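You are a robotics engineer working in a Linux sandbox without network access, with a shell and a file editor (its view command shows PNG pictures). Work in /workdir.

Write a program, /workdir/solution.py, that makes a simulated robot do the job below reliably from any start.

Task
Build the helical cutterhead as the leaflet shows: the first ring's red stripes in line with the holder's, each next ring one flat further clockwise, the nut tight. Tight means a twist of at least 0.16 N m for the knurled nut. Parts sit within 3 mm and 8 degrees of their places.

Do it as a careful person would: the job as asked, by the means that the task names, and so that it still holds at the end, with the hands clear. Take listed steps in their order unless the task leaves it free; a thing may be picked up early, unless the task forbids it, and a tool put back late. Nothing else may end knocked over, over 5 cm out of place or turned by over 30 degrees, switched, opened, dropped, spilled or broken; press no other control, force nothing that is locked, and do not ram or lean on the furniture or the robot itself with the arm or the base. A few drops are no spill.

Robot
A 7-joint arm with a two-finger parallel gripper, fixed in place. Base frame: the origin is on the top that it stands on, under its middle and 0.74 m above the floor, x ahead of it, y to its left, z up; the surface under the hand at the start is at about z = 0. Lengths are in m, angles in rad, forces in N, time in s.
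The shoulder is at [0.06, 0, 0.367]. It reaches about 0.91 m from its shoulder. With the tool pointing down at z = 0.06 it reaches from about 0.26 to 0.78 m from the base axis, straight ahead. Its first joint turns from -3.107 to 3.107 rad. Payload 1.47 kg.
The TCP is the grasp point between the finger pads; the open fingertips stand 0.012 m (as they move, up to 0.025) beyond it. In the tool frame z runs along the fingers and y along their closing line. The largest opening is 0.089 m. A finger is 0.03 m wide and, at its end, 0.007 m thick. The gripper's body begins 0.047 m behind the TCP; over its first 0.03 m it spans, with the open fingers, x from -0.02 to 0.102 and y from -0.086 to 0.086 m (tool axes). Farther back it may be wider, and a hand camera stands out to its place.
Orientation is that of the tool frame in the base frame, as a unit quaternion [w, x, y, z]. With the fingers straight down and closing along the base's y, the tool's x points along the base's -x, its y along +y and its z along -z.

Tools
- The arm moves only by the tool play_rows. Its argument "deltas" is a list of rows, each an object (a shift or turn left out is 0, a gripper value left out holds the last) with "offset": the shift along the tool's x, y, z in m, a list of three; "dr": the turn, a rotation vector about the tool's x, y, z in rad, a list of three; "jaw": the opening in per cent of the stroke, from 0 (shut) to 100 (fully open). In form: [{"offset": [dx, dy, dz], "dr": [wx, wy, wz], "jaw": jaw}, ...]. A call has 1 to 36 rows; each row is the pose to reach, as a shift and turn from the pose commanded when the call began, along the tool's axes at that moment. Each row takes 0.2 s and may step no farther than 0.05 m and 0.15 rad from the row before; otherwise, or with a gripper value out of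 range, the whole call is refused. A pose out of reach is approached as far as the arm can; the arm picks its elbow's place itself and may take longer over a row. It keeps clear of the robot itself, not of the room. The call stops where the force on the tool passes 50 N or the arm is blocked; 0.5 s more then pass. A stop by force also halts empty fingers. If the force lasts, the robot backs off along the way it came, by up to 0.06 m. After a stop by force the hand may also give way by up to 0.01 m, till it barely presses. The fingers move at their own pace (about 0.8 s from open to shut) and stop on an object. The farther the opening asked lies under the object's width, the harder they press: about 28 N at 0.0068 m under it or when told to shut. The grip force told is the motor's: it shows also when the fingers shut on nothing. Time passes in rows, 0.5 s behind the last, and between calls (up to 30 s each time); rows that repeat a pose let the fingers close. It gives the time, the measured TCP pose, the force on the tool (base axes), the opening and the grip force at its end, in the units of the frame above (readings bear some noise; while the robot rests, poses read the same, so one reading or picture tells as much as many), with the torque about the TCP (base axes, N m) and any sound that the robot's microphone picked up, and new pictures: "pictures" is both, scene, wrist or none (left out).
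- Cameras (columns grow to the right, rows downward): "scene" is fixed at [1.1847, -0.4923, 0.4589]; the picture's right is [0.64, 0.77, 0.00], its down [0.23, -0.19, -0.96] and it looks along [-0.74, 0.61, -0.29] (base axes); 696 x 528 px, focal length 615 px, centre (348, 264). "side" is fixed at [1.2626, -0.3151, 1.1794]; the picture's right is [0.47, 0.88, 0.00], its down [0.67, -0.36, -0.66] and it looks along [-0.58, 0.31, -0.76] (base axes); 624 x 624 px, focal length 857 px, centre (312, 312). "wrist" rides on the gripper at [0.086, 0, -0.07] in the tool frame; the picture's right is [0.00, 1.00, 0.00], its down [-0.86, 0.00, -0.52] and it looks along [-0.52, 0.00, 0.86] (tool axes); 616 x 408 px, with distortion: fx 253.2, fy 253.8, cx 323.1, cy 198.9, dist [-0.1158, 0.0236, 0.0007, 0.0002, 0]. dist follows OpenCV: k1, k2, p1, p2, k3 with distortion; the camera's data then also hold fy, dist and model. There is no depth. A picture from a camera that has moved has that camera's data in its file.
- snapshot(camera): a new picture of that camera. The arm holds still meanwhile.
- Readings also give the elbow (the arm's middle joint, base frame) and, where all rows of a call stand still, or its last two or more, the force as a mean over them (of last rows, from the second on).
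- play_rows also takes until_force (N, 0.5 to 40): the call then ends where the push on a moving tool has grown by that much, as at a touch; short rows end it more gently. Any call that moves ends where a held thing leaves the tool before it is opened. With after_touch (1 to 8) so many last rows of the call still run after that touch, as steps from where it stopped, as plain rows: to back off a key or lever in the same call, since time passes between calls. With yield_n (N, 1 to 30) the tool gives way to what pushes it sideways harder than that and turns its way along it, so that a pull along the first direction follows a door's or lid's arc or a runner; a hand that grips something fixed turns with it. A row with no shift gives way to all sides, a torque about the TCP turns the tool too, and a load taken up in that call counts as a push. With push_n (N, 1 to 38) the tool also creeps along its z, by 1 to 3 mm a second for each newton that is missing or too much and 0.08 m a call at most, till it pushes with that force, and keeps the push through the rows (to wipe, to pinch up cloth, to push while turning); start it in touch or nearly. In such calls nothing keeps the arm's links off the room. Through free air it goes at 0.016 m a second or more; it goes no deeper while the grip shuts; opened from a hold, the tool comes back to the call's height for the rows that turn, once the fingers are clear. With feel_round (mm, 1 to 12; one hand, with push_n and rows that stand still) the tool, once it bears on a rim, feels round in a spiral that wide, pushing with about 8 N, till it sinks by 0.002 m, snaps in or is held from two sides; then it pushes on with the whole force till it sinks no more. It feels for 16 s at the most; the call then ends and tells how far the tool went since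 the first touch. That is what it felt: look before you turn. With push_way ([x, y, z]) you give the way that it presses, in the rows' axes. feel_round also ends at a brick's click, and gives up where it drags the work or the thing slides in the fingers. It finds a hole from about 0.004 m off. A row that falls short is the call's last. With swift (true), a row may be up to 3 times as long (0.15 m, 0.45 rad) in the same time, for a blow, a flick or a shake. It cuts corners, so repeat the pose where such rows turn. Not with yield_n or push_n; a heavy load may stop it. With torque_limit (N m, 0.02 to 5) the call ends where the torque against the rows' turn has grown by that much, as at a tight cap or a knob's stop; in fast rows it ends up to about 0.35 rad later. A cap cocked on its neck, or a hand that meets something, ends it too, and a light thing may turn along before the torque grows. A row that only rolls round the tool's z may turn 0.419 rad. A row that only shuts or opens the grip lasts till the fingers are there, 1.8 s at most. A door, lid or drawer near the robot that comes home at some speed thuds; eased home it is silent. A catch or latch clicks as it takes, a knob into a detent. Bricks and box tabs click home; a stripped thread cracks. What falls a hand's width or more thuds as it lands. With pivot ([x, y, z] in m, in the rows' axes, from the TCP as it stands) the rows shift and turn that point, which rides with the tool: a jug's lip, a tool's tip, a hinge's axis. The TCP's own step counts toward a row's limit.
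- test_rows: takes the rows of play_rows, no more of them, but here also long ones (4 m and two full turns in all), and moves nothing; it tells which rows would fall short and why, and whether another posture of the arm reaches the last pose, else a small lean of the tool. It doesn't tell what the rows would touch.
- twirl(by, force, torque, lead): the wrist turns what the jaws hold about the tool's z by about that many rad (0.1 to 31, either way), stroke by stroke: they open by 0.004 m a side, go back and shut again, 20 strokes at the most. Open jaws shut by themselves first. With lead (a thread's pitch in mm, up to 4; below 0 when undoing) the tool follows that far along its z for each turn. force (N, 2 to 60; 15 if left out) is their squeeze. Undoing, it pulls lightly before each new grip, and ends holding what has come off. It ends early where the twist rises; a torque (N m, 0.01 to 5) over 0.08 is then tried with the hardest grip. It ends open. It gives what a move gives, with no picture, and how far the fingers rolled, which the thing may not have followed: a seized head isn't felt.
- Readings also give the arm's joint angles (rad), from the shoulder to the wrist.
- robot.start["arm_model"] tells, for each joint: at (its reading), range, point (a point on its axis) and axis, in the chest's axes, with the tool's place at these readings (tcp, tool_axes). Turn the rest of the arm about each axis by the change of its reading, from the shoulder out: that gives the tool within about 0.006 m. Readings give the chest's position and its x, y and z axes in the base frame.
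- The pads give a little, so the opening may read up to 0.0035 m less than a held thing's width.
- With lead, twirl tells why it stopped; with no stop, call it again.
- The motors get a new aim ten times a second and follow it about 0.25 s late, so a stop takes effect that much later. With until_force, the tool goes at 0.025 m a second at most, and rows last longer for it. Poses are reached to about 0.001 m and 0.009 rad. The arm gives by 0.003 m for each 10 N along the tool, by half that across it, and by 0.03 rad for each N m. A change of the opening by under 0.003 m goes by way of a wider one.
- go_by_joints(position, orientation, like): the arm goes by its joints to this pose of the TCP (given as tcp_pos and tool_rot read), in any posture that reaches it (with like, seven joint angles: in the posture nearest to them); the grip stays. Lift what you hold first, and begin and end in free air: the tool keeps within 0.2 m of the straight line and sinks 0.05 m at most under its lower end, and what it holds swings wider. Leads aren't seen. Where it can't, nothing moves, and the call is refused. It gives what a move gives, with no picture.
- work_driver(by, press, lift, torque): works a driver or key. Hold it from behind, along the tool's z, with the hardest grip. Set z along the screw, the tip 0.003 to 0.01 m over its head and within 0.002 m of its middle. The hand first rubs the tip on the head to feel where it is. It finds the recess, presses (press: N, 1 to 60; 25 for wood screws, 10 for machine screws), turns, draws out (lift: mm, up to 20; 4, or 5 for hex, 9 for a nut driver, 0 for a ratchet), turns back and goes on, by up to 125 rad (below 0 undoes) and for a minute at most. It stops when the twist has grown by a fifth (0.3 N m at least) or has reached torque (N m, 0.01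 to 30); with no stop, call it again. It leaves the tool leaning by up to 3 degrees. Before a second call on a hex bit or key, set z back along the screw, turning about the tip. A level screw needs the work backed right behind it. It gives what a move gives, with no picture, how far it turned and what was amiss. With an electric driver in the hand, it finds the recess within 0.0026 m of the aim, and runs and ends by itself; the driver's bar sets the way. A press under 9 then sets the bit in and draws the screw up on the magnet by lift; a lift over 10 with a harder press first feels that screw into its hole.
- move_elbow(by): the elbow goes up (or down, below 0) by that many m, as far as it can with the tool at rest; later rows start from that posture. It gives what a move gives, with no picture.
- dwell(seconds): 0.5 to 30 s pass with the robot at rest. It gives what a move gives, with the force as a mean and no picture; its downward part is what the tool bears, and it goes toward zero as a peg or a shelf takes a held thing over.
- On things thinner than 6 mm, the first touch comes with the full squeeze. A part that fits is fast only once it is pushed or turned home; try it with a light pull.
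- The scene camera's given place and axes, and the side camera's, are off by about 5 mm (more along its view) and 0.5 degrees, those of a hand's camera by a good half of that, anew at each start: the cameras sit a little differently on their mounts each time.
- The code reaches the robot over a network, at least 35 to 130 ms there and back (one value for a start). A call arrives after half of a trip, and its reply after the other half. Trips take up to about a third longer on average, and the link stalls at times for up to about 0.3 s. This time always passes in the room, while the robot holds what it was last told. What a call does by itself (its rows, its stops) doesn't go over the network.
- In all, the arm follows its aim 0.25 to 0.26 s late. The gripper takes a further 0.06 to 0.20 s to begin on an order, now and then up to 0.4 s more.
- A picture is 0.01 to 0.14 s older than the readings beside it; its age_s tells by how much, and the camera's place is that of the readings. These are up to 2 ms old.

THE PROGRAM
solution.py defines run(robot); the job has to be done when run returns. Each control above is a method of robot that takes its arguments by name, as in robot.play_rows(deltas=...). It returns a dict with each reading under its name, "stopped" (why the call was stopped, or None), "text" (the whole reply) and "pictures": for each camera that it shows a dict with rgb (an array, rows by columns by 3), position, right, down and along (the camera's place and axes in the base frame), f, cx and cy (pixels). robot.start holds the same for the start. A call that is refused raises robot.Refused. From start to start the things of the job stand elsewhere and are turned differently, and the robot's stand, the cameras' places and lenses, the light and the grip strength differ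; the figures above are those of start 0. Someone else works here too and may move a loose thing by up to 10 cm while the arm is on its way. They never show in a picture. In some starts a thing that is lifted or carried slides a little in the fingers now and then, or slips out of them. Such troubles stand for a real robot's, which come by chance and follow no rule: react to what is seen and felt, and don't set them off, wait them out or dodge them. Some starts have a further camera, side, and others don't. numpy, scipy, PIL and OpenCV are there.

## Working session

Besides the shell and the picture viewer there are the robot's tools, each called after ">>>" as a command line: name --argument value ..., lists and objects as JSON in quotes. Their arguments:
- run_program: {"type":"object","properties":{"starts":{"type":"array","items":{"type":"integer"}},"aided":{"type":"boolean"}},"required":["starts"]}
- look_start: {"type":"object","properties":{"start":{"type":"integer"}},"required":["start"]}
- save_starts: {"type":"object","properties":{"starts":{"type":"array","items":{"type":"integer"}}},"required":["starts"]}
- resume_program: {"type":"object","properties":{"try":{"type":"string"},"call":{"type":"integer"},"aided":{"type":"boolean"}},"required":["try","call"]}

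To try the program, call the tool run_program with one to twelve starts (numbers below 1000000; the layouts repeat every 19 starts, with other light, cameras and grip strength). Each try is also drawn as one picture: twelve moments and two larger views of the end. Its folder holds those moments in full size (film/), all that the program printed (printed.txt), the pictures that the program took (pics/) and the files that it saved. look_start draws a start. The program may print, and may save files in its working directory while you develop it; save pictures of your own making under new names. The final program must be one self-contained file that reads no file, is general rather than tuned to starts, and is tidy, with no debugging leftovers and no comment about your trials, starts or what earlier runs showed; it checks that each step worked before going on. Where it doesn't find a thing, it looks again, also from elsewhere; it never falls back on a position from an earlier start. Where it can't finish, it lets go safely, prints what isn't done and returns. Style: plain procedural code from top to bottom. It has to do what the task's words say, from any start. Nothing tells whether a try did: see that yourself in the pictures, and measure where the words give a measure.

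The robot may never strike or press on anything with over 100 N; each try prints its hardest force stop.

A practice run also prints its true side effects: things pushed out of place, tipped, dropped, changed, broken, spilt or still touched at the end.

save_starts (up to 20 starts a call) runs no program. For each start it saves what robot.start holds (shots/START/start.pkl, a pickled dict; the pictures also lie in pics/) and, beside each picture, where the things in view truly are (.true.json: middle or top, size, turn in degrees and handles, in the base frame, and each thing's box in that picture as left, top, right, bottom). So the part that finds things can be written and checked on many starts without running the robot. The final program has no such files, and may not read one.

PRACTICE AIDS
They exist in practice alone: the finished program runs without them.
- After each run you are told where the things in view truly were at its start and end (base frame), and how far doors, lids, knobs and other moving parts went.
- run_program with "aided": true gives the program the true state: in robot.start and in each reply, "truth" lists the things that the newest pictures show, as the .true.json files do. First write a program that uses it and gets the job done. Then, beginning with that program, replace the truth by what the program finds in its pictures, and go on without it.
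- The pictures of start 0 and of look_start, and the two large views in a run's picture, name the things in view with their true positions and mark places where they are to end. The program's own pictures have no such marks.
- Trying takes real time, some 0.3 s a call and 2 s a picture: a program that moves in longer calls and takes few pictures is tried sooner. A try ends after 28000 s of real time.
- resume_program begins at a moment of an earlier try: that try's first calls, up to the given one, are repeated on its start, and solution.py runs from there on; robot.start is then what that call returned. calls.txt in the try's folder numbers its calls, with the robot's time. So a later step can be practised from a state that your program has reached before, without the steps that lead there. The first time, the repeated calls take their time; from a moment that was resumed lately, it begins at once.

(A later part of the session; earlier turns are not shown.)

>>> run_program --starts '[61,62,63,65,66,68,69,70,72,74,75,78]'

```text
start 61: the program ran to its end; ended at 766 s after 396 calls; force stops 0; side effects: none; picture: runs/033_start61/film.png
truly, at the start (base frame, m): cutter ring middle [0.403, -0.016, 0.008], turned -25.0 degrees; cutter ring middle [0.315, 0.02, 0.008], turned 75.0 degrees; cutter ring middle [0.195, 0.097, 0.008], turned 157.0 degrees; cutter ring middle [0.727, 0.155, 0.008], turned -147.0 degrees; cutter ring middle [0.353, 0.101, 0.008], turned 5.0 degrees; cutter ring middle [0.266, 0.19, 0.008], turned 154.0 degrees; cutter ring middle [0.411, 0.261, 0.008], turned 143.0 degrees; end collar middle [0.822, 0.256, 0.005], turned -90.0 degrees; ball bearing middle [0.687, 0.08, 0.005], turned -61.0 degrees; bearing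 housing middle [0.616, 0.234, 0.007], turned 44.0 degrees; drive pulley middle [0.611, 0.003, 0.012], turned 119.0 degrees; knurled nut middle [0.75, 0.05, 0.007], turned -129.0 degrees; leaflet middle [0.53, 0.419, 0.133], turned 0.0 degrees
truly, at the end (base frame, m): cutter ring middle [0.53, 0.14, 0.068], turned 60.0 degrees; cutter ring middle [0.53, 0.14, 0.083], turned -180.0 degrees; cutter ring middle [0.53, 0.14, 0.128], turned 180.0 degrees; cutter ring middle [0.53, 0.14, 0.113], turned -120.0 degrees; cutter ring middle [0.53, 0.14, 0.053], turned -60.0 degrees; cutter ring middle [0.53, 0.14, 0.098], turned 120.0 degrees; cutter ring middle [0.53, 0.14, 0.038], turned -180.0 degrees; end collar middle [0.53, 0.14, 0.14], turned -102.0 degrees; ball bearing middle [0.53, 0.14, 0.15], turned -54.0 degrees; bearing housing middle [0.531, 0.14, 0.152], turned 60.0 degrees; drive pulley middle [0.53, 0.14, 0.167], turned 1.0 degrees; knurled nut middle [0.53, 0.14, 0.186], turned -114.0 degrees; leaflet middle [0.53, 0.419, 0.133], turned 0.0 degrees
Setback: the cutter ring isn't where it was seen.
The cutterhead is built.
real 661 s, cpu 29 s, robot 766 s, calls 396

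start 62: the program ran to its end; ended at 902 s after 488 calls; force stops 0; side effects: none; picture: runs/033_start62/film.png
truly, at the start (base frame, m): cutter ring middle [0.432, 0.053, 0.008], turned -83.0 degrees; cutter ring middle [0.289, 0.139, 0.008], turned 37.0 degrees; cutter ring middle [0.168, 0.158, 0.008], turned 146.0 degrees; cutter ring middle [0.387, 0.338, 0.008], turned -86.0 degrees; cutter ring middle [0.357, 0.246, 0.008], turned 21.0 degrees; cutter ring middle [0.052, 0.305, 0.008], turned -29.0 degrees; cutter ring middle [0.282, 0.337, 0.008], turned 144.0 degrees; end collar middle [0.707, 0.126, 0.005], turned 163.0 degrees; ball bearing middle [0.386, 0.149, 0.005], turned -85.0 degrees; bearing housing middle [0.679, 0.219, 0.007], turned -132.0 degrees; drive pulley middle [0.742, 0.395, 0.012], turned 126.0 degrees; knurled nut middle [0.808, 0.147, 0.007], turned 172.0 degrees
truly, at the end (base frame, m): cutter ring middle [0.48, 0.24, 0.098], turned -60.0 degrees; cutter ring middle [0.48, 0.24, 0.068], turned 60.0 degrees; cutter ring middle [0.48, 0.24, 0.128], turned 180.0 degrees; cutter ring middle [0.48, 0.24, 0.053], turned -60.0 degrees; cutter ring middle [0.48, 0.24, 0.038], turned 0.0 degrees; cutter ring middle [0.48, 0.24, 0.113], turned -120.0 degrees; cutter ring middle [0.48, 0.24, 0.083], turned 0.0 degrees; end collar middle [0.48, 0.24, 0.14], turned -176.0 degrees; ball bearing middle [0.48, 0.24, 0.15], turned -60.0 degrees; bearing housing middle [0.48, 0.241, 0.152], turned -120.0 degrees; drive pulley middle [0.48, 0.24, 0.167], turned 0.0 degrees; knurled nut middle [0.48, 0.24, 0.186], turned -151.0 degrees; leaflet middle [0.476, 0.501, 0.133], turned -2.0 degrees
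Setback: stopped in row 2: the held thing left the tool; the commanded pose is now the measured one.
Setback: the cutter ring isn't where it was seen.
Setback: stopped in row 7: the held thing left the tool; the commanded pose is now the measured one.
Setback: stopped in row 2: the held thing left the tool; the commanded pose is now the measured one.
Setback: stopped in row 3: the held thing left the tool; the commanded pose is now the measured one.
Setback: stopped in row 14: the held thing left the tool; the commanded pose is now the measured one.
The cutterhead is built.
real 707 s, cpu 32 s, robot 902 s, calls 488

start 63: the program ran to its end; ended at 920 s after 496 calls; force stops 0; side effects: none; picture: runs/033_start63/film.png
truly, at the start (base frame, m): cutter ring middle [0.397, 0.039, 0.008], turned 153.0 degrees; cutter ring middle [0.274, 0.095, 0.008], turned 99.0 degrees; cutter ring middle [0.223, 0.011, 0.008], turned 146.0 degrees; cutter ring middle [0.382, 0.138, 0.008], turned -75.0 degrees; cutter ring middle [0.281, 0.189, 0.008], turned 32.0 degrees; cutter ring middle [0.179, 0.205, 0.008], turned -172.0 degrees; cutter ring middle [0.273, 0.288, 0.008], turned 154.0 degrees; end collar middle [0.688, 0.071, 0.005], turned -88.0 degrees; ball bearing middle [0.371, 0.265, 0.005], turned 90.0 degrees; bearing housing middle [0.605, 0.119, 0.007], turned -8.0 degrees; drive pulley middle [0.732, 0.328, 0.012], turned 105.0 degrees; knurled nut middle [0.602, 0.227, 0.007], turned 28.0 degrees
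truly, at the end (base frame, m): cutter ring middle [0.48, 0.19, 0.128], turned -180.0 degrees; cutter ring middle [0.48, 0.19, 0.053], turned 120.0 degrees; cutter ring middle [0.48, 0.19, 0.113], turned -120.0 degrees; cutter ring middle [0.48, 0.19, 0.083], turned 0.0 degrees; cutter ring middle [0.48, 0.19, 0.038], turned 0.0 degrees; cutter ring middle [0.48, 0.19, 0.098], turned 120.0 degrees; cutter ring middle [0.48, 0.19, 0.068], turned -120.0 degrees; end collar middle [0.48, 0.19, 0.14], turned -74.0 degrees; ball bearing middle [0.48, 0.19, 0.15], turned 64.0 degrees; bearing housing middle [0.48, 0.19, 0.152], turned 61.0 degrees; drive pulley middle [0.48, 0.19, 0.167], turned 0.0 degrees; knurled nut middle [0.48, 0.19, 0.186], turned 32.0 degrees; leaflet middle [0.441, 0.452, 0.133], turned -4.0 degrees
Setback: stopped in row 3: the held thing left the tool; the commanded pose is now the measured one.
Setback: stopped in row 2: the held thing left the tool; the commanded pose is now the measured one.
Setback: stopped in row 3: the held thing left the tool; the commanded pose is now the measured one.
Setback: stopped in row 2: the held thing left the tool; the commanded pose is now the measured one.
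Setback: stopped in row 11: the held thing left the tool; the commanded pose is now the measured one.
The cutterhead is built.
real 733 s, cpu 36 s, robot 920 s, calls 496

start 65: the program ran to its end; ended at 752 s after 405 calls; force stops 0; side effects: none; picture: runs/033_start65/film.png
truly, at the start (base frame, m): cutter ring middle [0.261, 0.352, 0.008], turned -77.0 degrees; cutter ring middle [0.163, 0.421, 0.008], turned 72.0 degrees; cutter ring middle [0.252, 0.484, 0.008], turned 38.0 degrees; cutter ring middle [0.361, 0.265, 0.008], turned 67.0 degrees; cutter ring middle [0.37, 0.432, 0.008], turned -72.0 degrees; cutter ring middle [0.48, 0.541, 0.008], turned -13.0 degrees; cutter ring middle [0.45, 0.36, 0.008], turned 83.0 degrees; end collar middle [0.19, 0.184, 0.005], turned -155.0 degrees; ball bearing middle [0.459, 0.282, 0.005], turned 167.0 degrees; bearing housing middle [0.447, 0.027, 0.007], turned 47.0 degrees; drive pulley middle [0.42, -0.149, 0.012], turned -129.0 degrees; knurled nut middle [0.275, 0.034, 0.007], turned -91.0 degrees
truly, at the end (base frame, m): cutter ring middle [0.34, 0.17, 0.053], turned -150.0 degrees; cutter ring middle [0.34, 0.17, 0.098], turned 30.0 degrees; cutter ring middle [0.34, 0.17, 0.113], turned -28.0 degrees; cutter ring middle [0.34, 0.17, 0.038], turned 89.0 degrees; cutter ring middle [0.34, 0.17, 0.083], turned -90.0 degrees; cutter ring middle [0.34, 0.17, 0.128], turned -90.0 degrees; cutter ring middle [0.34, 0.17, 0.068], turned -30.0 degrees; end collar middle [0.34, 0.17, 0.14], turned -153.0 degrees; ball bearing middle [0.34, 0.17, 0.15], turned 50.0 degrees; bearing housing middle [0.34, 0.17, 0.152], turned 91.0 degrees; drive pulley middle [0.34, 0.17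, 0.167], turned -90.0 degrees; knurled nut middle [0.34, 0.17, 0.186], turned -62.0 degrees; leaflet middle [0.607, 0.254, 0.133], turned -90.0 degrees
Setback: the cutter ring isn't where it was seen.
The cutterhead is built.
real 635 s, cpu 27 s, robot 752 s, calls 405

start 66: the program ran to its end; ended at 1343 s after 692 calls; force stops 0; side effects: none; picture: runs/033_start66/film.png
truly, at the start (base frame, m): cutter ring middle [0.462, 0.079, 0.008], turned -111.0 degrees; cutter ring middle [0.29, 0.002, 0.008], turned -11.0 degrees; cutter ring middle [0.166, 0.082, 0.008], turned 105.0 degrees; cutter ring middle [0.32, 0.285, 0.008], turned -48.0 degrees; cutter ring middle [0.176, 0.218, 0.008], turned 137.0 degrees; cutter ring middle [0.149, 0.431, 0.008], turned 93.0 degrees; cutter ring middle [0.282, 0.373, 0.008], turned -87.0 degrees; end collar middle [0.61, 0.261, 0.005], turned -69.0 degrees; ball bearing middle [0.714, 0.25, 0.005], turned 62.0 degrees; bearing housing middle [0.496, 0.36, 0.007], turned -162.0 degrees; drive pulley middle [0.612, 0.126, 0.012], turned 149.0 degrees; knurled nut middle [0.702, 0.328, 0.007], turned -78.0 degrees
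truly, at the end (base frame, m): cutter ring middle [0.48, 0.24, 0.038], turned 0.0 degrees; cutter ring middle [0.48, 0.24, 0.128], turned 179.0 degrees; cutter ring middle [0.48, 0.24, 0.113], turned 60.0 degrees; cutter ring middle [0.48, 0.24, 0.053], turned -60.0 degrees; cutter ring middle [0.48, 0.24, 0.098], turned 120.0 degrees; cutter ring middle [0.48, 0.24, 0.083], turned 0.0 degrees; cutter ring middle [0.48, 0.24, 0.068], turned 60.0 degrees; end collar middle [0.48, 0.24, 0.14], turned -64.0 degrees; ball bearing middle [0.48, 0.24, 0.15], turned 100.0 degrees; bearing housing middle [0.481, 0.24, 0.152], turned -177.0 degrees; drive pulley middle [0.48, 0.24, 0.167], turned 0.0 degrees; knurled nut middle [0.48, 0.24, 0.186], turned -42.0 degrees; leaflet middle [0.464, 0.521, 0.133], turned 0.0 degrees
Setback: stopped in row 19: the held thing left the tool; the commanded pose is now the measured one.
Setback: stopped in row 8: the held thing left the tool; the commanded pose is now the measured one.
Setback: stopped in row 9: the held thing left the tool; the commanded pose is now the measured one.
Setback: stopped in row 8: the held thing left the tool; the commanded pose is now the measured one.
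Setback: stopped in row 8: the held thing left the tool; the commanded pose is now the measured one.
Setback: stopped in row 13: the held thing left the tool; the commanded pose is now the measured one.
The cutterhead is built.
real 985 s, cpu 78 s, robot 1343 s, calls 692

start 68: the program ran to its end; ended at 815 s after 417 calls; force stops 0; side effects: none; picture: runs/033_start68/film.png
truly, at the start (base frame, m): cutter ring middle [0.407, 0.113, 0.008], turned 177.0 degrees; cutter ring middle [0.396, -0.045, 0.008], turned 1.0 degrees; cutter ring middle [0.223, 0.083, 0.008], turned 137.0 degrees; cutter ring middle [0.581, 0.271, 0.008], turned 22.0 degrees; cutter ring middle [0.321, 0.06, 0.008], turned -19.0 degrees; cutter ring middle [0.244, 0.219, 0.008], turned -134.0 degrees; cutter ring middle [0.35, 0.213, 0.008], turned -64.0 degrees; end collar middle [0.706, 0.009, 0.005], turned -20.0 degrees; ball bearing middle [0.729, 0.173, 0.005], turned -105.0 degrees; bearing housing middle [0.576, 0.043, 0.007], turned 166.0 degrees; drive pulley middle [0.779, -0.099, 0.012], turned 19.0 degrees; knurled nut middle [0.684, 0.09, 0.007], turned 5.0 degrees
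truly, at the end (base frame, m): cutter ring middle [0.53, 0.14, 0.038], turned 180.0 degrees; cutter ring middle [0.53, 0.14, 0.098], turned -60.0 degrees; cutter ring middle [0.53, 0.14, 0.128], turned -180.0 degrees; cutter ring middle [0.53, 0.14, 0.053], turned 120.0 degrees; cutter ring middle [0.53, 0.14, 0.083], turned 0.0 degrees; cutter ring middle [0.53, 0.14, 0.113], turned -120.0 degrees; cutter ring middle [0.53, 0.14, 0.068], turned -120.0 degrees; end collar middle [0.53, 0.14, 0.14], turned -4.0 degrees; ball bearing middle [0.53, 0.14, 0.15], turned -97.0 degrees; bearing housing middle [0.531, 0.14, 0.152], turned 117.0 degrees; drive pulley middle [0.53, 0.14, 0.167], turned 1.0 degrees; knurled nut middle [0.53, 0.14, 0.186], turned 12.0 degrees; leaflet middle [0.514, 0.421, 0.133], turned 1.0 degrees
Setback: stopped in row 11: the held thing left the tool; the commanded pose is now the measured one.
Setback: stopped in row 3: the held thing left the tool; the commanded pose is now the measured one.
Setback: stopped in row 14: the held thing left the tool; the commanded pose is now the measured one.
The cutterhead is built.
real 682 s, cpu 31 s, robot 815 s, calls 417

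start 69: the program ran to its end; ended at 776 s after 392 calls; force stops 0; side effects: none; picture: runs/033_start69/film.png
truly, at the start (base frame, m): cutter ring middle [0.271, 0.285, 0.008], turned -155.0 degrees; cutter ring middle [0.172, 0.147, 0.008], turned 50.0 degrees; cutter ring middle [0.165, 0.244, 0.008], turned 98.0 degrees; cutter ring middle [0.383, 0.47, 0.008], turned 129.0 degrees; cutter ring middle [0.141, 0.39, 0.008], turned -26.0 degrees; cutter ring middle [0.045, 0.367, 0.008], turned 0.0 degrees; cutter ring middle [0.231, 0.386, 0.008], turned 102.0 degrees; end collar middle [0.342, 0.183, 0.005], turned 50.0 degrees; ball bearing middle [0.665, 0.168, 0.005], turned 82.0 degrees; bearing housing middle [0.54, 0.399, 0.007], turned -48.0 degrees; drive pulley middle [0.492, 0.245, 0.012], turned 65.0 degrees; knurled nut middle [0.634, 0.374, 0.007], turned -50.0 degrees
truly, at the end (base frame, m): cutter ring middle [0.38, 0.34, 0.038], turned 0.0 degrees; cutter ring middle [0.38, 0.34, 0.128], turned -180.0 degrees; cutter ring middle [0.38, 0.34, 0.113], turned 60.0 degrees; cutter ring middle [0.38, 0.34, 0.053], turned -60.0 degrees; cutter ring middle [0.38, 0.34, 0.083], turned 0.0 degrees; cutter ring middle [0.38, 0.34, 0.098], turned -60.0 degrees; cutter ring middle [0.38, 0.34, 0.068], turned 61.0 degrees; end collar middle [0.38, 0.34, 0.14], turned 68.0 degrees; ball bearing middle [0.38, 0.34, 0.15], turned 109.0 degrees; bearing housing middle [0.381, 0.34, 0.152], turned -60.0 degrees; drive pulley middle [0.38, 0.34, 0.167], turned 1.0 degrees; knurled nut middle [0.38, 0.34, 0.186], turned -34.0 degrees; leaflet middle [0.355, 0.622, 0.133], turned 1.0 degrees
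The cutterhead is built.
real 649 s, cpu 26 s, robot 776 s, calls 392

start 70: the program ran to its end; ended at 703 s after 345 calls; force stops 0; side effects: none; picture: runs/033_start70/film.png
truly, at the start (base frame, m): cutter ring middle [0.471, 0.162, 0.008], turned -56.0 degrees; cutter ring middle [0.297, 0.311, 0.008], turned 96.0 degrees; cutter ring middle [0.113, 0.241, 0.008], turned 135.0 degrees; cutter ring middle [0.435, 0.444, 0.008], turned 150.0 degrees; cutter ring middle [0.203, 0.371, 0.008], turned 13.0 degrees; cutter ring middle [0.096, 0.533, 0.008], turned 52.0 degrees; cutter ring middle [0.251, 0.444, 0.008], turned 0.0 degrees; end collar middle [0.282, 0.187, 0.005], turned 156.0 degrees; ball bearing middle [0.703, 0.262, 0.005], turned 165.0 degrees; bearing housing middle [0.658, 0.351, 0.007], turned -124.0 degrees; drive pulley middle [0.535, 0.446, 0.012], turned -115.0 degrees; knurled nut middle [0.651, 0.465, 0.007], turned -158.0 degrees
truly, at the end (base frame, m): cutter ring middle [0.43, 0.34, 0.068], turned -120.0 degrees; cutter ring middle [0.43, 0.34, 0.053], turned 120.0 degrees; cutter ring middle [0.43, 0.34, 0.128], turned -180.0 degrees; cutter ring middle [0.43, 0.34, 0.038], turned 179.0 degrees; cutter ring middle [0.43, 0.34, 0.098], turned -60.0 degrees; cutter ring middle [0.43, 0.34, 0.113], turned 60.0 degrees; cutter ring middle [0.43, 0.34, 0.083], turned 0.0 degrees; end collar middle [0.43, 0.34, 0.14], turned 158.0 degrees; ball bearing middle [0.43, 0.34, 0.15], turned -172.0 degrees; bearing housing middle [0.43, 0.339, 0.152], turned -120.0 degrees; drive pulley middle [0.43, 0.34, 0.167], turned 0.0 degrees; knurled nut middle [0.43, 0.34, 0.186], turned -142.0 degrees;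 leaflet middle [0.449, 0.619, 0.133], turned -1.0 degrees
The cutterhead is built.
real 540 s, cpu 25 s, robot 703 s, calls 345

start 72: the program ran to its end; ended at 809 s after 412 calls; force stops 0; side effects: none; picture: runs/033_start72/film.png
truly, at the start (base frame, m): cutter ring middle [0.307, 0.27, 0.008], turned 168.0 degrees; cutter ring middle [0.204, 0.257, 0.008], turned -102.0 degrees; cutter ring middle [0.078, 0.259, 0.008], turned 126.0 degrees; cutter ring middle [0.386, 0.436, 0.008], turned 121.0 degrees; cutter ring middle [0.206, 0.359, 0.008], turned 108.0 degrees; cutter ring middle [0.162, 0.453, 0.008], turned 73.0 degrees; cutter ring middle [0.257, 0.439, 0.008], turned -177.0 degrees; end collar middle [0.382, 0.171, 0.005], turned 101.0 degrees; ball bearing middle [0.561, 0.341, 0.005], turned -99.0 degrees; bearing housing middle [0.754, 0.294, 0.007], turned 14.0 degrees; drive pulley middle [0.497, 0.228, 0.012], turned 61.0 degrees; knurled nut middle [0.632, 0.348, 0.007], turned -112.0 degrees
truly, at the end (base frame, m): cutter ring middle [0.43, 0.34, 0.053], turned 120.0 degrees; cutter ring middle [0.43, 0.34, 0.098], turned -60.0 degrees; cutter ring middle [0.43, 0.34, 0.128], turned 0.0 degrees; cutter ring middle [0.43, 0.34, 0.038], turned 0.0 degrees; cutter ring middle [0.43, 0.34, 0.083], turned 0.0 degrees; cutter ring middle [0.43, 0.34, 0.113], turned 60.0 degrees; cutter ring middle [0.43, 0.34, 0.068], turned -120.0 degrees; end collar middle [0.43, 0.34, 0.14], turned 114.0 degrees; ball bearing middle [0.43, 0.34, 0.15], turned -90.0 degrees; bearing housing middle [0.43, 0.34, 0.152], turned 58.0 degrees; drive pulley middle [0.43, 0.34, 0.167], turned 0.0 degrees; knurled nut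 middle [0.43, 0.34, 0.186], turned -98.0 degrees; leaflet middle [0.476, 0.609, 0.133], turned -2.0 degrees
Setback: the fingers didn't close on the cutter ring.
Setback: stopped in row 3: the held thing left the tool; the commanded pose is now the measured one.
The cutterhead is built.
real 666 s, cpu 30 s, robot 808 s, calls 412

start 74: the program ran to its end; ended at 716 s after 368 calls; force stops 0; side effects: none; picture: runs/033_start74/film.png
truly, at the start (base frame, m): cutter ring middle [0.41, 0.114, 0.008], turned 109.0 degrees; cutter ring middle [0.351, -0.051, 0.008], turned 51.0 degrees; cutter ring middle [0.238, -0.032, 0.008], turned 145.0 degrees; cutter ring middle [0.486, 0.252, 0.008], turned -65.0 degrees; cutter ring middle [0.325, 0.052, 0.008], turned -28.0 degrees; cutter ring middle [0.195, 0.331, 0.008], turned -115.0 degrees; cutter ring middle [0.336, 0.23, 0.008], turned 153.0 degrees; end collar middle [0.733, -0.008, 0.005], turned -142.0 degrees; ball bearing middle [0.71, 0.244, 0.005], turned 148.0 degrees; bearing housing middle [0.74, 0.106, 0.007], turned -41.0 degrees; drive pulley middle [0.877, 0.064, 0.012], turned -108.0 degrees; knurled nut middle [0.647, 0.245, 0.007], turned 22.0 degrees
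truly, at the end (base frame, m): cutter ring middle [0.53, 0.14, 0.053], turned 120.0 degrees; cutter ring middle [0.53, 0.14, 0.098], turned 119.0 degrees; cutter ring middle [0.53, 0.14, 0.128], turned 179.0 degrees; cutter ring middle [0.53, 0.14, 0.038], turned 0.0 degrees; cutter ring middle [0.53, 0.14, 0.083], turned -1.0 degrees; cutter ring middle [0.53, 0.14, 0.113], turned -121.0 degrees; cutter ring middle [0.53, 0.14, 0.068], turned 60.0 degrees; end collar middle [0.53, 0.14, 0.14], turned -125.0 degrees; ball bearing middle [0.53, 0.14, 0.15], turned 126.0 degrees; bearing housing middle [0.53, 0.14, 0.152], turned -60.0 degrees; drive pulley middle [0.53, 0.14, 0.167], turned -1.0 degrees; knurled nut middle [0.53, 0.14, 0.186], turned 19.0 degrees; leaflet middle [0.516, 0.41, 0.133], turned -1.0 degrees
The cutterhead is built.
real 587 s, cpu 24 s, robot 716 s, calls 368

start 75: the program ran to its end; ended at 757 s after 397 calls; force stops 0; side effects: none; picture: runs/033_start75/film.png
truly, at the start (base frame, m): cutter ring middle [0.559, 0.06, 0.008], turned -166.0 degrees; cutter ring middle [0.357, 0.053, 0.008], turned 25.0 degrees; cutter ring middle [0.206, 0.255, 0.008], turned 156.0 degrees; cutter ring middle [0.444, 0.455, 0.008], turned -165.0 degrees; cutter ring middle [0.257, 0.337, 0.008], turned 2.0 degrees; cutter ring middle [0.12, 0.331, 0.008], turned 62.0 degrees; cutter ring middle [0.344, 0.437, 0.008], turned 180.0 degrees; end collar middle [0.675, 0.028, 0.005], turned -135.0 degrees; ball bearing middle [0.674, 0.349, 0.005], turned 144.0 degrees; bearing housing middle [0.591, 0.261, 0.007], turned -34.0 degrees; drive pulley middle [0.737, 0.442, 0.012], turned 91.0 degrees; knurled nut middle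 [0.681, 0.188, 0.007], turned -150.0 degrees; leaflet middle [0.487, 0.621, 0.133], turned 1.0 degrees
truly, at the end (base frame, m): cutter ring middle [0.48, 0.34, 0.098], turned -60.0 degrees; cutter ring middle [0.48, 0.34, 0.113], turned 60.0 degrees; cutter ring middle [0.48, 0.34, 0.083], turned 180.0 degrees; cutter ring middle [0.48, 0.34, 0.038], turned -180.0 degrees; cutter ring middle [0.48, 0.34, 0.068], turned -120.0 degrees; cutter ring middle [0.48, 0.34, 0.128], turned 0.0 degrees; cutter ring middle [0.48, 0.34, 0.053], turned 120.0 degrees; end collar middle [0.48, 0.34, 0.14], turned -96.0 degrees; ball bearing middle [0.48, 0.34, 0.15], turned 151.0 degrees; bearing housing middle [0.48, 0.341, 0.152], turned 0.0 degrees; drive pulley middle [0.48, 0.34, 0.167], turned 0.0 degrees; knurled nut middle [0.48, 0.34, 0.186], turned -146.0 degrees; leaflet middle [0.487, 0.621, 0.133], turned 1.0 degrees
Setback: stopped in row 4: the held thing left the tool; the commanded pose is now the measured one.
Setback: stopped in row 10: the held thing left the tool; the commanded pose is now the measured one.
The cutterhead is built.
real 651 s, cpu 25 s, robot 757 s, calls 397

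start 78: the program ran to its end; ended at 869 s after 534 calls; force stops 0; side effects: none; picture: runs/033_start78/film.png
truly, at the start (base frame, m): cutter ring middle [0.677, -0.289, 0.008], turned -99.0 degrees; cutter ring middle [0.585, -0.322, 0.008], turned -173.0 degrees; cutter ring middle [0.742, -0.428, 0.008], turned -93.0 degrees; cutter ring middle [0.375, -0.384, 0.008], turned 36.0 degrees; cutter ring middle [0.65, -0.458, 0.008], turned 140.0 degrees; cutter ring middle [0.58, -0.625, 0.008], turned -154.0 degrees; cutter ring middle [0.468, -0.48, 0.008], turned -42.0 degrees; end collar middle [0.299, -0.095, 0.005], turned -156.0 degrees; ball bearing middle [0.533, -0.086, 0.005], turned 139.0 degrees; bearing housing middle [0.362, 0.083, 0.007], turned 133.0 degrees; drive pulley middle [0.302, -0.262, 0.012], turned -52.0 degrees; knurled nut middle [0.209, -0.07, 0.007], turned -175.0 degrees; leaflet middle [0.166, -0.406, 0.133], turned 136.0 degrees
truly, at the end (base frame, m): cutter ring middle [0.446, -0.29, 0.083], turned -46.0 degrees; cutter ring middle [0.445, -0.29, 0.053], turned 75.0 degrees; cutter ring middle [0.446, -0.29, 0.113], turned -165.0 degrees; cutter ring middle [0.445, -0.29, 0.038], turned 135.0 degrees; cutter ring middle [0.445, -0.29, 0.098], turned 75.0 degrees; cutter ring middle [0.446, -0.29, 0.128], turned -45.0 degrees; cutter ring middle [0.445, -0.29, 0.068], turned 15.0 degrees; end collar middle [0.445, -0.29, 0.14], turned -172.0 degrees; ball bearing middle [0.446, -0.29, 0.15], turned 113.0 degrees; bearing housing middle [0.446, -0.289, 0.152], turned 75.0 degrees; drive pulley middle [0.445, -0.29, 0.167], turned 136.0 degrees; knurled nut middle [0.445, -0.29, 0.186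], turned 175.0 degrees; leaflet middle [0.166, -0.406, 0.133], turned 136.0 degrees
The cutterhead is built.
real 683 s, cpu 26 s, robot 869 s, calls 534
```

```bash
cd /workdir && grep -v "elbow\|out of reach\|track\|\] pre \|\] held \|\] down \|\] press \|\] grip " runs/033_start66/dev.txt | cut -c1-150 | sed -n 5,90p; for d in runs/033_*; do echo "$d: $(grep -c 'test:' $d/dev.txt) short, $(grep -c tangled $d/dev.txt) tangled, $(grep -c 'twist at the wrist rose' $d/dev.txt) twist, $(grep 'heard' $d/dev.txt | grep -vc thud) other sounds"; done
```

```text
[31 72s] hover cutter ring [462.4  78.8   0.5] yaw -111 score 1.00 tl 0 rel -0.00 lean 0.26 
[52 106s] seat cutter ring [480.1 239.8  29.9] yaw -0 score 0.94 tl 0 rel -0.52 lean 0.00 
[54 110s] hover cutter ring [319.7 285.3   0.5] yaw 132 score 1.00 tl 0 rel -0.00 lean 0.26 
[74 141s] seat cutter ring [480.1 239.8  44.9] yaw -59 score 0.93 tl 0 rel -1.56 lean 0.00 
[76 147s] hover cutter ring [282.1 372.2   0.5] yaw 94 score 1.00 tl 0 rel 0.00 lean 0.26 
[98 184s] seat cutter ring [480.1 239.8  59.9] yaw -120 score 0.92 tl 0 rel 0.53 lean 0.00 
[100 188s] hover cutter ring [149.3 430.7   0.5] yaw 94 score 1.00 tl 0 rel 0.00 lean 0.26 
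   [110 205s] play_rows: stopped in row 19: the held thing left the tool; the commanded pose is now the measured one
   [110] text: heard: thud [0.548, -0.098, 0.213, 2.161, 0.021, 1.079, 0.26]
Setback: stopped in row 19: the held thing left the tool; the commanded pose is now the measured one.
[110 205s] setback F [ 1.2 -0.8 -0.4] w 0.0000
[119 216s] hover cutter ring [377.  298.9   0.5] yaw -104 score 1.00 tl 0 rel 0.00 lean 0.26 
[139 253s] seat cutter ring [480.1 239.8  74.4] yaw 180 score 0.91 tl 0 rel -0.52 lean 0.00 
[142 258s] hover cutter ring [176.3 218.2   0.5] yaw 137 score 1.00 tl 0 rel 0.00 lean 0.06 
[162 289s] hover cutter ring [270.  259.5   0.5] yaw 176 score 1.00 tl 0 rel 0.00 lean 0.26 
   [172 303s] play_rows: stopped in row 8: the held thing left the tool; the commanded pose is now the measured one
Setback: stopped in row 8: the held thing left the tool; the commanded pose is now the measured one.
[172 303s] setback F [ 0.  -0.5 -0.5] w 0.0004
[184 314s] hover cutter ring [268.5 260.6   0.5] yaw 176 score 1.00 tl 0 rel 0.00 lean 0.26 
[204 347s] seat cutter ring [480.1 239.8  91. ] yaw 120 score 0.93 tl 0 rel -1.56 lean 0.00 
[207 352s] hover cutter ring [290.6   1.8   0.5] yaw 169 score 1.00 tl 0 rel -0.00 lean 0.02 
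   [218 368s] play_rows: stopped in row 9: the held thing left the tool; the commanded pose is now the measured one
   [218] text: heard: thud [0.255, -0.681, -0.185, 2.615, -0.106, 1.346, 0.117]
Setback: stopped in row 9: the held thing left the tool; the commanded pose is now the measured one.
[218 368s] setback F [-0.5 -0.8 -0.7] w 0.0000
[227 378s] hover cutter ring [165.9  81.5   0.5] yaw 105 score 0.98 tl 0 rel 0.00 lean -0.19 
[244 405s] hover cutter ring [291.  160.4   0.5] yaw 133 score 1.00 tl 0 rel 0.00 lean 0.14 
[264 436s] seat cutter ring [480.1 239.8 105.1] yaw 60 score 0.95 tl 0 rel 0.53 lean 0.00 
[301 516s] looked [291.  160.4   0. ] [] F [-0.5  0.4 -0.5] w 0.0888
[309 530s] looked [435.1 209.8   0. ] [] F [ 0.1 -0.2  0.6] w 0.0888
[323 559s] looked [435.  269.8   0. ] [] F [ 0.3 -0.2  0.4] w 0.0888
[337 587s] looked [525.1 209.9   0. ] [] F [-0.4  0.1  0.6] w 0.0888
[351 617s] looked [525.  269.9   0. ] [] F [0.2 0.4 0. ] w 0.0888
[361 638s] looked [308. -98.   0.] [np.float64(0.69)] F [0.3 0.1 0.6] w 0.0888
[361 638s] stray cutter ring [306.  -96.9   1. ] yaw -14 score 0.69 tl 4 rel 0.00 lean 0.10 
   [368 652s] play_rows: stopped in row 8: the held thing left the tool; the commanded pose is now the measured one
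Setback: stopped in row 8: the held thing left the tool; the commanded pose is now the measured one.
[368 652s] setback F [ 1.3 -0.8  2.5] w 0.0002
[410 734s] looked [308.6 -99.3   0. ] [np.float64(0.69)] F [-0.3 -0.1  0. ] w 0.0887
[410 734s] stray cutter ring [ 293.4 -114.5    0.5] yaw 16 score 0.69 tl 6 rel 0.00 lean 0.11 
[434 774s] looked [ 390. -120.    0.] [np.float64(0.7)] F [-0.3  0.  -0.8] w 0.0887
[434 774s] stray cutter ring [ 388.4 -119.7   -1. ] yaw -26 score 0.70 tl 5 rel -0.00 lean 0.26 
[464 830s] looked [ 520. -120.    0.] [np.float64(0.71)] F [-0.1  0.5 -0.2] w 0.0890
[464 830s] stray cutter ring [ 524.7 -130.    25.3] yaw 164 score 0.71 tl 89 rel 0.00 lean 0.26 
[483 864s] hover cutter ring [538.1 -30.7   0.5] yaw 138 score 1.00 tl 0 rel 0.00 lean 0.26 
   [493 879s] play_rows: stopped in row 8: the held thing left the tool; the commanded pose is now the measured one
Setback: stopped in row 8: the held thing left the tool; the commanded pose is now the measured one.
[493 879s] setback F [ 0.  -1.   2.7] w 0.0000
[501 887s] hover cutter ring [535.5  -7.9   0.5] yaw 169 score 1.00 tl 0 rel 0.00 lean 0.26 
[521 915s] seat cutter ring [480.1 239.8 119.7] yaw -1 score 0.92 tl 0 rel -0.52 lean 0.00 
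[523 918s] hover end collar [610.1 261.3   0.5] yaw 0 score 0.88 tl 0 rel 0.00 lean 0.26 
[545 949s] seat end collar [480.1 239.8 134.2] yaw 0 score 0.83 tl 0 rel 0.00 lean 0.00 
[547 952s] hover ball bearing [713.8 250.4   0.5] yaw 0 score 0.99 tl 0 rel -0.00 lean 0.37 
   [557 969s] play_rows: stopped in row 13: the held thing left the tool; the commanded pose is now the measured one
   [557] text: heard: thud, thud [0.255, 0.054, 0.271, 2.004, -0.014, 1.082, 0.016]
Setback: stopped in row 13: the held thing left the tool; the commanded pose is now the measured one.
[557 969s] setback F [ 0.4 -0.5  0.7] w 0.0000
[562 974s] seat ball bearing [480.1 239.8 151.7] yaw 0 score 0.41 tl 0 rel -0.00 lean 0.00 
[567 980s] hover ball bearing [579.9 233.1   0.5] yaw 0 score 0.99 tl 0 rel -0.00 lean 0.26 
[589 1011s] seat ball bearing [480.1 239.8 145.2] yaw 0 score 0.99 tl 0 rel 0.00 lean 0.00 
[591 1014s] hover bearing housing [496.2 359.3   0.5] yaw 18 score 0.91 tl 0 rel 0.00 lean 0.26 
[613 1044s] seat bearing housing [480.1 239.8 145.6] yaw 2 score 0.90 tl 0 rel -0.16 lean 0.00 
[615 1048s] hover drive pulley [612.4 126.1   0.5] yaw 149 score 0.98 tl 0 rel -0.00 lean 0.26 
[638 1085s] seat drive pulley [480.1 239.8 155.3] yaw 1 score 0.89 tl 0 rel -0.52 lean 0.00 
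[640 1088s] hover knurled nut [701.9 328.2   0.5] yaw 0 score 1.00 tl 0 rel -0.00 lean 0.42 
[657 1117s] hover knurled nut [630.7 239.9   0.5] yaw 0 score 1.00 tl 0 rel 0.00 lean 0.26 
[676 1143s] thread -0.0007 F [ 0.9 -0.1  0.2] w 0.0295
[677 1183s] twirl 12.008 None F [ 0.8 -0.3 -0.2] w 0.0449
[679 1232s] twirl 12.008 None F [-0.4  0.1  0.6] w 0.0449
[681 1281s] twirl 12.008 None F [ 0.  -0.1  0.1] w 0.0449
   [683 1306s] twirl: the twist at the wrist rose to the torque asked for
[683 1306s] twirl 1.693 the twist at the wrist rose to the torque asked for F [ 0.8 -0.1 -0.1] w 0.0449
   [685 1336s] twirl: the twist at the wrist rose to the torque asked for
[685 1336s] twirl 5.393 the twist at the wrist rose to the torque asked for F [ 0.1 -0.6 -0.9] w 0.0449
[689 1340s] seat knurled nut [480.1 239.8 181.2] yaw 0 score 0.85 tl 0 rel -0.53 lean 0.00 
The cutterhead is built.
real 985 s, cpu 78 s, robot 1343 s, calls 692
runs/033_start61: 0 short, 0 tangled, 4 twist, 0 other sounds
runs/033_start62: 0 short, 0 tangled, 4 twist, 0 other sounds
runs/033_start63: 0 short, 0 tangled, 4 twist, 0 other sounds
runs/033_start65: 0 short, 0 tangled, 4 twist, 0 other sounds
runs/033_start66: 0 short, 0 tangled, 4 twist, 0 other sounds
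runs/033_start68: 0 short, 0 tangled, 4 twist, 0 other sounds
runs/033_start69: 0 short, 0 tangled, 4 twist, 0 other sounds
runs/033_start70: 0 short, 0 tangled, 4 twist, 0 other sounds
runs/033_start72: 0 short, 0 tangled, 4 twist, 0 other sounds
runs/033_start74: 0 short, 0 tangled, 4 twist, 0 other sounds
runs/033_start75: 0 short, 0 tangled, 4 twist, 0 other sounds
runs/033_start78: 0 short, 0 tangled, 4 twist, 0 other sounds
```

```bash
cd /workdir && for d in runs/03[013]_*; do echo "$(basename $d): $(grep '\] twirl [0-9-]' $d/dev.txt | awk '{printf "%s%s(%s) ", $4, ($5=="None"?"":"T"), $2}' | tr -d ']') $(grep 'seat knurled' $d/dev.txt | awk '{print $8,$9}')"; done
```

```text
030_start41: 12.008(673s) 12.008(722s) 12.008(772s) 1.501T(796s) 0.017T(809s)  -330. 178.8]
030_start42: 12.008(606s) 12.008(655s) 12.008(704s) 1.78T(737s) 0.035T(750s)  179.2] yaw
030_start43: 12.008(653s) 12.008(702s) 12.008(751s) 1.501T(775s) 0.017T(788s)  181.8] yaw
030_start44: 12.008(606s) 12.008(655s) 12.008(704s) 1.501T(728s) 0.035T(741s)  181. ]
030_start45: 12.008(620s) 12.008(671s) 12.008(722s) 1.501T(746s) 0.035T(760s)  179.9] yaw
030_start46: 12.008(604s) 12.008(653s) 12.008(702s) 1.117T(717s) 0.035T(738s)  181.3] yaw
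030_start47: 12.008(672s) 12.008(723s) 12.008(775s) 1.117T(790s) 0.035T(811s)  181. ]
030_start48: 12.008(959s) 12.008(1009s) 12.008(1060s) 1.134T(1075s) 0.0T(1095s)  180. ]
030_start49: 12.008(593s) 12.008(642s) 12.008(692s) 5.271T(728s) 0.035T(741s)  178.4] yaw
030_start50: 12.008(628s) 12.008(678s) 12.008(727s) 1.501T(752s) 0.297T(765s)  179.8] yaw
030_start52: 12.008(769s) 12.008(819s) 12.008(868s) 1.501T(891s) 0.035T(903s)  178. ]
030_start54: 12.008(573s) 12.008(622s) 12.008(670s) 1.763T(696s) 0.017T(708s)  178. ]
031_start51: 12.008(595s) 12.008(645s) 12.008(694s) 1.78T(719s) 0.0T(732s)  179.2] yaw
031_start53: 12.008(691s) 12.008(741s) 12.008(790s) 2.339T(816s) 0.035T(828s)  178.2] yaw
031_start55: 12.008(612s) 12.008(661s) 12.008(710s) 1.536T(742s) 0.279T(756s)  178.5] yaw
031_start56: 12.008(629s) 12.008(679s) 12.008(728s) 1.972T(752s) 0.017T(765s)  181.1] yaw
031_start57: 12.008(611s) 12.008(662s) 12.008(713s) 1.623T(738s) 0.297T(751s)  180.2] yaw
031_start58: 12.008(632s) 12.008(682s) 12.008(732s) 1.78T(758s) 0.017T(770s)  177.8] yaw
031_start59: 12.008(772s) 12.008(823s) 12.008(874s) 1.431T(890s) 0.035T(910s)  -289.9 180.6]
031_start60: 12.008(654s) 12.008(703s) 12.008(753s) 1.518T(776s) 0.035T(790s)  -330.3 178.7]
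031_start64: 12.008(742s) 12.008(793s) 12.008(843s) 1.745T(869s) 0.035T(881s)  178.7] yaw
031_start67: 12.008(554s) 12.008(604s) 12.008(654s) 1.117T(670s) 0.017T(690s)  179.8] yaw
031_start71:  
031_start73: 12.008(583s) 12.008(633s) 12.008(682s) 1.536T(705s) 0.035T(718s)  180.5] yaw
033_start61: 12.008(624s) 12.008(673s) 12.008(722s) 1.78T(747s) 0.035T(760s)  179.6] yaw
033_start62: 12.008(758s) 12.008(808s) 12.008(857s) 1.745T(882s) 0.017T(895s)  183.6] yaw
178.1] yaw
033_start63: 12.008(777s) 12.008(827s) 12.008(876s) 1.501T(900s) 0.017T(913s)  179.2] yaw
033_start65: 12.008(612s) 12.008(662s) 12.008(711s) 1.117T(726s) 0.017T(746s)  180.3] yaw
033_start66: 12.008(1183s) 12.008(1232s) 12.008(1281s) 1.693T(1306s) 5.393T(1336s)  181.2] yaw
033_start68: 12.008(673s) 12.008(722s) 12.008(771s) 1.518T(795s) 0.017T(808s)  179.8] yaw
033_start69: 12.008(629s) 12.008(680s) 12.008(730s) 1.745T(756s) 0.017T(769s)  181.5] yaw
033_start70: 12.008(561s) 12.008(610s) 12.008(659s) 1.763T(684s) 0.035T(696s)  180.1] yaw
033_start72: 12.008(662s) 12.008(713s) 12.008(763s) 1.518T(788s) 0.017T(802s)  180.6] yaw
033_start74: 12.008(573s) 12.008(623s) 12.008(672s) 1.763T(697s) 0.017T(709s)  178.1] yaw
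033_start75: 12.008(615s) 12.008(664s) 12.008(713s) 1.972T(737s) 0.035T(750s)  180.2] yaw
033_start78: 12.008(724s) 12.008(775s) 12.008(826s) 1.117T(842s) 0.035T(863s)  -289.6 180.1]
```

```bash
cd /workdir && ls && grep -n "def tighten" -A 45 src/i_build.py && cat dev/ed.py && cat dev/final.py
```

```text
__pycache__
build.sh
dev
pics
runs
shots
solution.py
src
src_bak1
src_bak2
src_bak3
src_bak4
src_bak5
src_bak6
src_bak7
start0
view
72:def tighten():
73-    """Runs the nut down until the twist rises, and tries it once more. The fingertips keep off the pulley."""
74-    tight = 0
75-    for _ in range(8):
76-        reply = note(job.robot.twirl(by=12, force=15, torque=NUT_TWIST, lead=1.5))
77-        adopt()
78-        job.dev("twirl %s %s" % (reply["fingers rolled"], reply["stopped"]))
79-        tight = tight + 1 if "twist" in (reply["stopped"] or "") else 0
80-        if tight == 2:
81-            return
82-        height = STEPS[-1].seat + 0.006 + fingertip(2 * SIZES[NUT].radius)
83-        move(np.array([*(job.holder + up(height)), *job.pose[3:]]))
84-    raise Setback("the nut doesn't get tight")
85-
86-
87-def on_shaft(step):
88-    """Looks from over the shaft for the step's part: on its seat, higher up, or None."""
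89-    size, axes = SIZES[step.kind], spin(job.holder_yaw + (step.turn or 0.0))
90-    heading = bearing_of(job.holder) + wrap(yaw_of(axes) - bearing_of(job.holder), math.pi)
91-    rise(OVERLOOK)
92-    move(hand_pose(job.holder + up(OVERLOOK), heading if step.kind in (RING, PULLEY) else job.pose[3]))
93-    picture = look()
94-    ahead, aside, _ = (outline(step.kind)[:, :2] @ axes[:, :2].T @ picture.tool).T
95-    shown = (np.hypot(ahead, aside) > size.bore + 0.002) & ((ahead > 0) | (np.abs(aside) > 0.013))
96-    guesses = [SimpleNamespace(kind=step.kind, place=job.holder + up(height), axes=axes)
97-               for height in np.arange(step.seat, SHAFT_TOP, 0.005)]
98-    spans = [0, 0, 0.004, 0, 0, 0 if step.turn is None else 0.2]
99-    part = max((fit(picture, guess, spans, shown=shown) for guess in guesses), key=lambda part: part.score)
100-    job.dev("seat", part)
101-    kind, yaw = recognise(picture, part.place + up(size.height))
102-    striped = kind == RING and abs(wrap(yaw - yaw_of(part.axes), math.pi)) < 0.25
103-    return part if part.score > 0.57 and (striped or step.kind != RING) else None
104-
105-
106-def seated(step, part):
107-    return (part is not None and abs(part.place[2] - job.holder[2] - step.seat) < 0.003
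108-            and (step.turn is None or abs(wrap(yaw_of(part.axes) - job.holder_yaw - step.turn)) < math.radians(7)))
109-
110-
111-def take_on_shaft(part):
112-    """Takes hold of a part that has stayed on the shaft."""
113-    size = SIZES[part.kind]
114-    pose = grip_pose(part, job.pose[3], 0.0)
115-    pose[2] = max(pose[2] + 0.002, job.holder[2] + PALM_CLEAR)
116-    if pose[2] - fingertip(2 * size.radius) > part.place[2] + size.height - 0.004:
117-        raise Setback(f"the {part.kind} hangs too low on the shaft to be gripped")
def sub(f,a,b):
    f='/workdir/'+f; s=open(f).read(); assert s.count(a)==1,(f,a,s.count(a)); open(f,'w').write(s.replace(a,b))
def between(f,a,b,new):
    f='/workdir/'+f; s=open(f).read(); assert s.count(a)==1,(f,a,s.count(a)); i=s.index(a); j=s.index(b,i+1) if b else len(s); open(f,'w').write(s[:i]+new+s[j:])
import glob,ast,re,builtins,collections
text=''.join(open(f).read() for f in sorted(glob.glob('/workdir/src/*.py')))
text=''.join(l for l in text.splitlines(True) if 'job.dev(' not in l)
tree=ast.parse(text); open('/workdir/solution.py','w').write(text)
loads=collections.Counter(n.id for n in ast.walk(tree) if isinstance(n,ast.Name) and isinstance(n.ctx,ast.Load))
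top=set()
for n in tree.body:
    if isinstance(n,(ast.FunctionDef,ast.ClassDef)): names=[n.name]
    elif isinstance(n,ast.Assign): names=[x.id for t in n.targets for x in ast.walk(t) if isinstance(x,ast.Name)]
    elif isinstance(n,(ast.Import,ast.ImportFrom)): names=[a.asname or a.name for a in n.names]
    else: names=[]
    for x in names:
        if x in top: print('twice',x)
        top.add(x)
        if not loads[x] and x!='run': print('unused',x)
for f in tree.body:
    if isinstance(f,ast.FunctionDef):
        st={n.id for n in ast.walk(f) if isinstance(n,ast.Name) and isinstance(n.ctx,ast.Store)}|{a.arg for a in ast.walk(f) if isinstance(a,ast.arg)}|{h.name for h in ast.walk(f) if isinstance(h,ast.ExceptHandler) and h.name}|{g.name for g in ast.walk(f) if isinstance(g,ast.FunctionDef) and g is not f}
        ld={n.id for n in ast.walk(f) if isinstance(n,ast.Name) and isinstance(n.ctx,ast.Load)}
        for x in st-ld-{'_'}: print('unused local',f.name,x)
        for x in ld-st-top-set(dir(builtins)): print('undefined',f.name,x)
        for x in st&top: print('shadows',f.name,x)
at=collections.defaultdict(set)
for n in ast.walk(tree):
    if isinstance(n,ast.Attribute) and isinstance(n.value,ast.Name) and n.value.id=='job': at[n.attr].add(type(n.ctx).__name__)
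print('job attrs one-sided',{k:v for k,v in at.items() if len(v)<2})
print(len(text.splitlines()),'lines; longest',max(map(len,text.splitlines())),'; triple blanks',text.count('\n\n\n\n'), '; words', re.findall(r'truth|open\(|pickle|dev\b|debug|trial\b',text))
```

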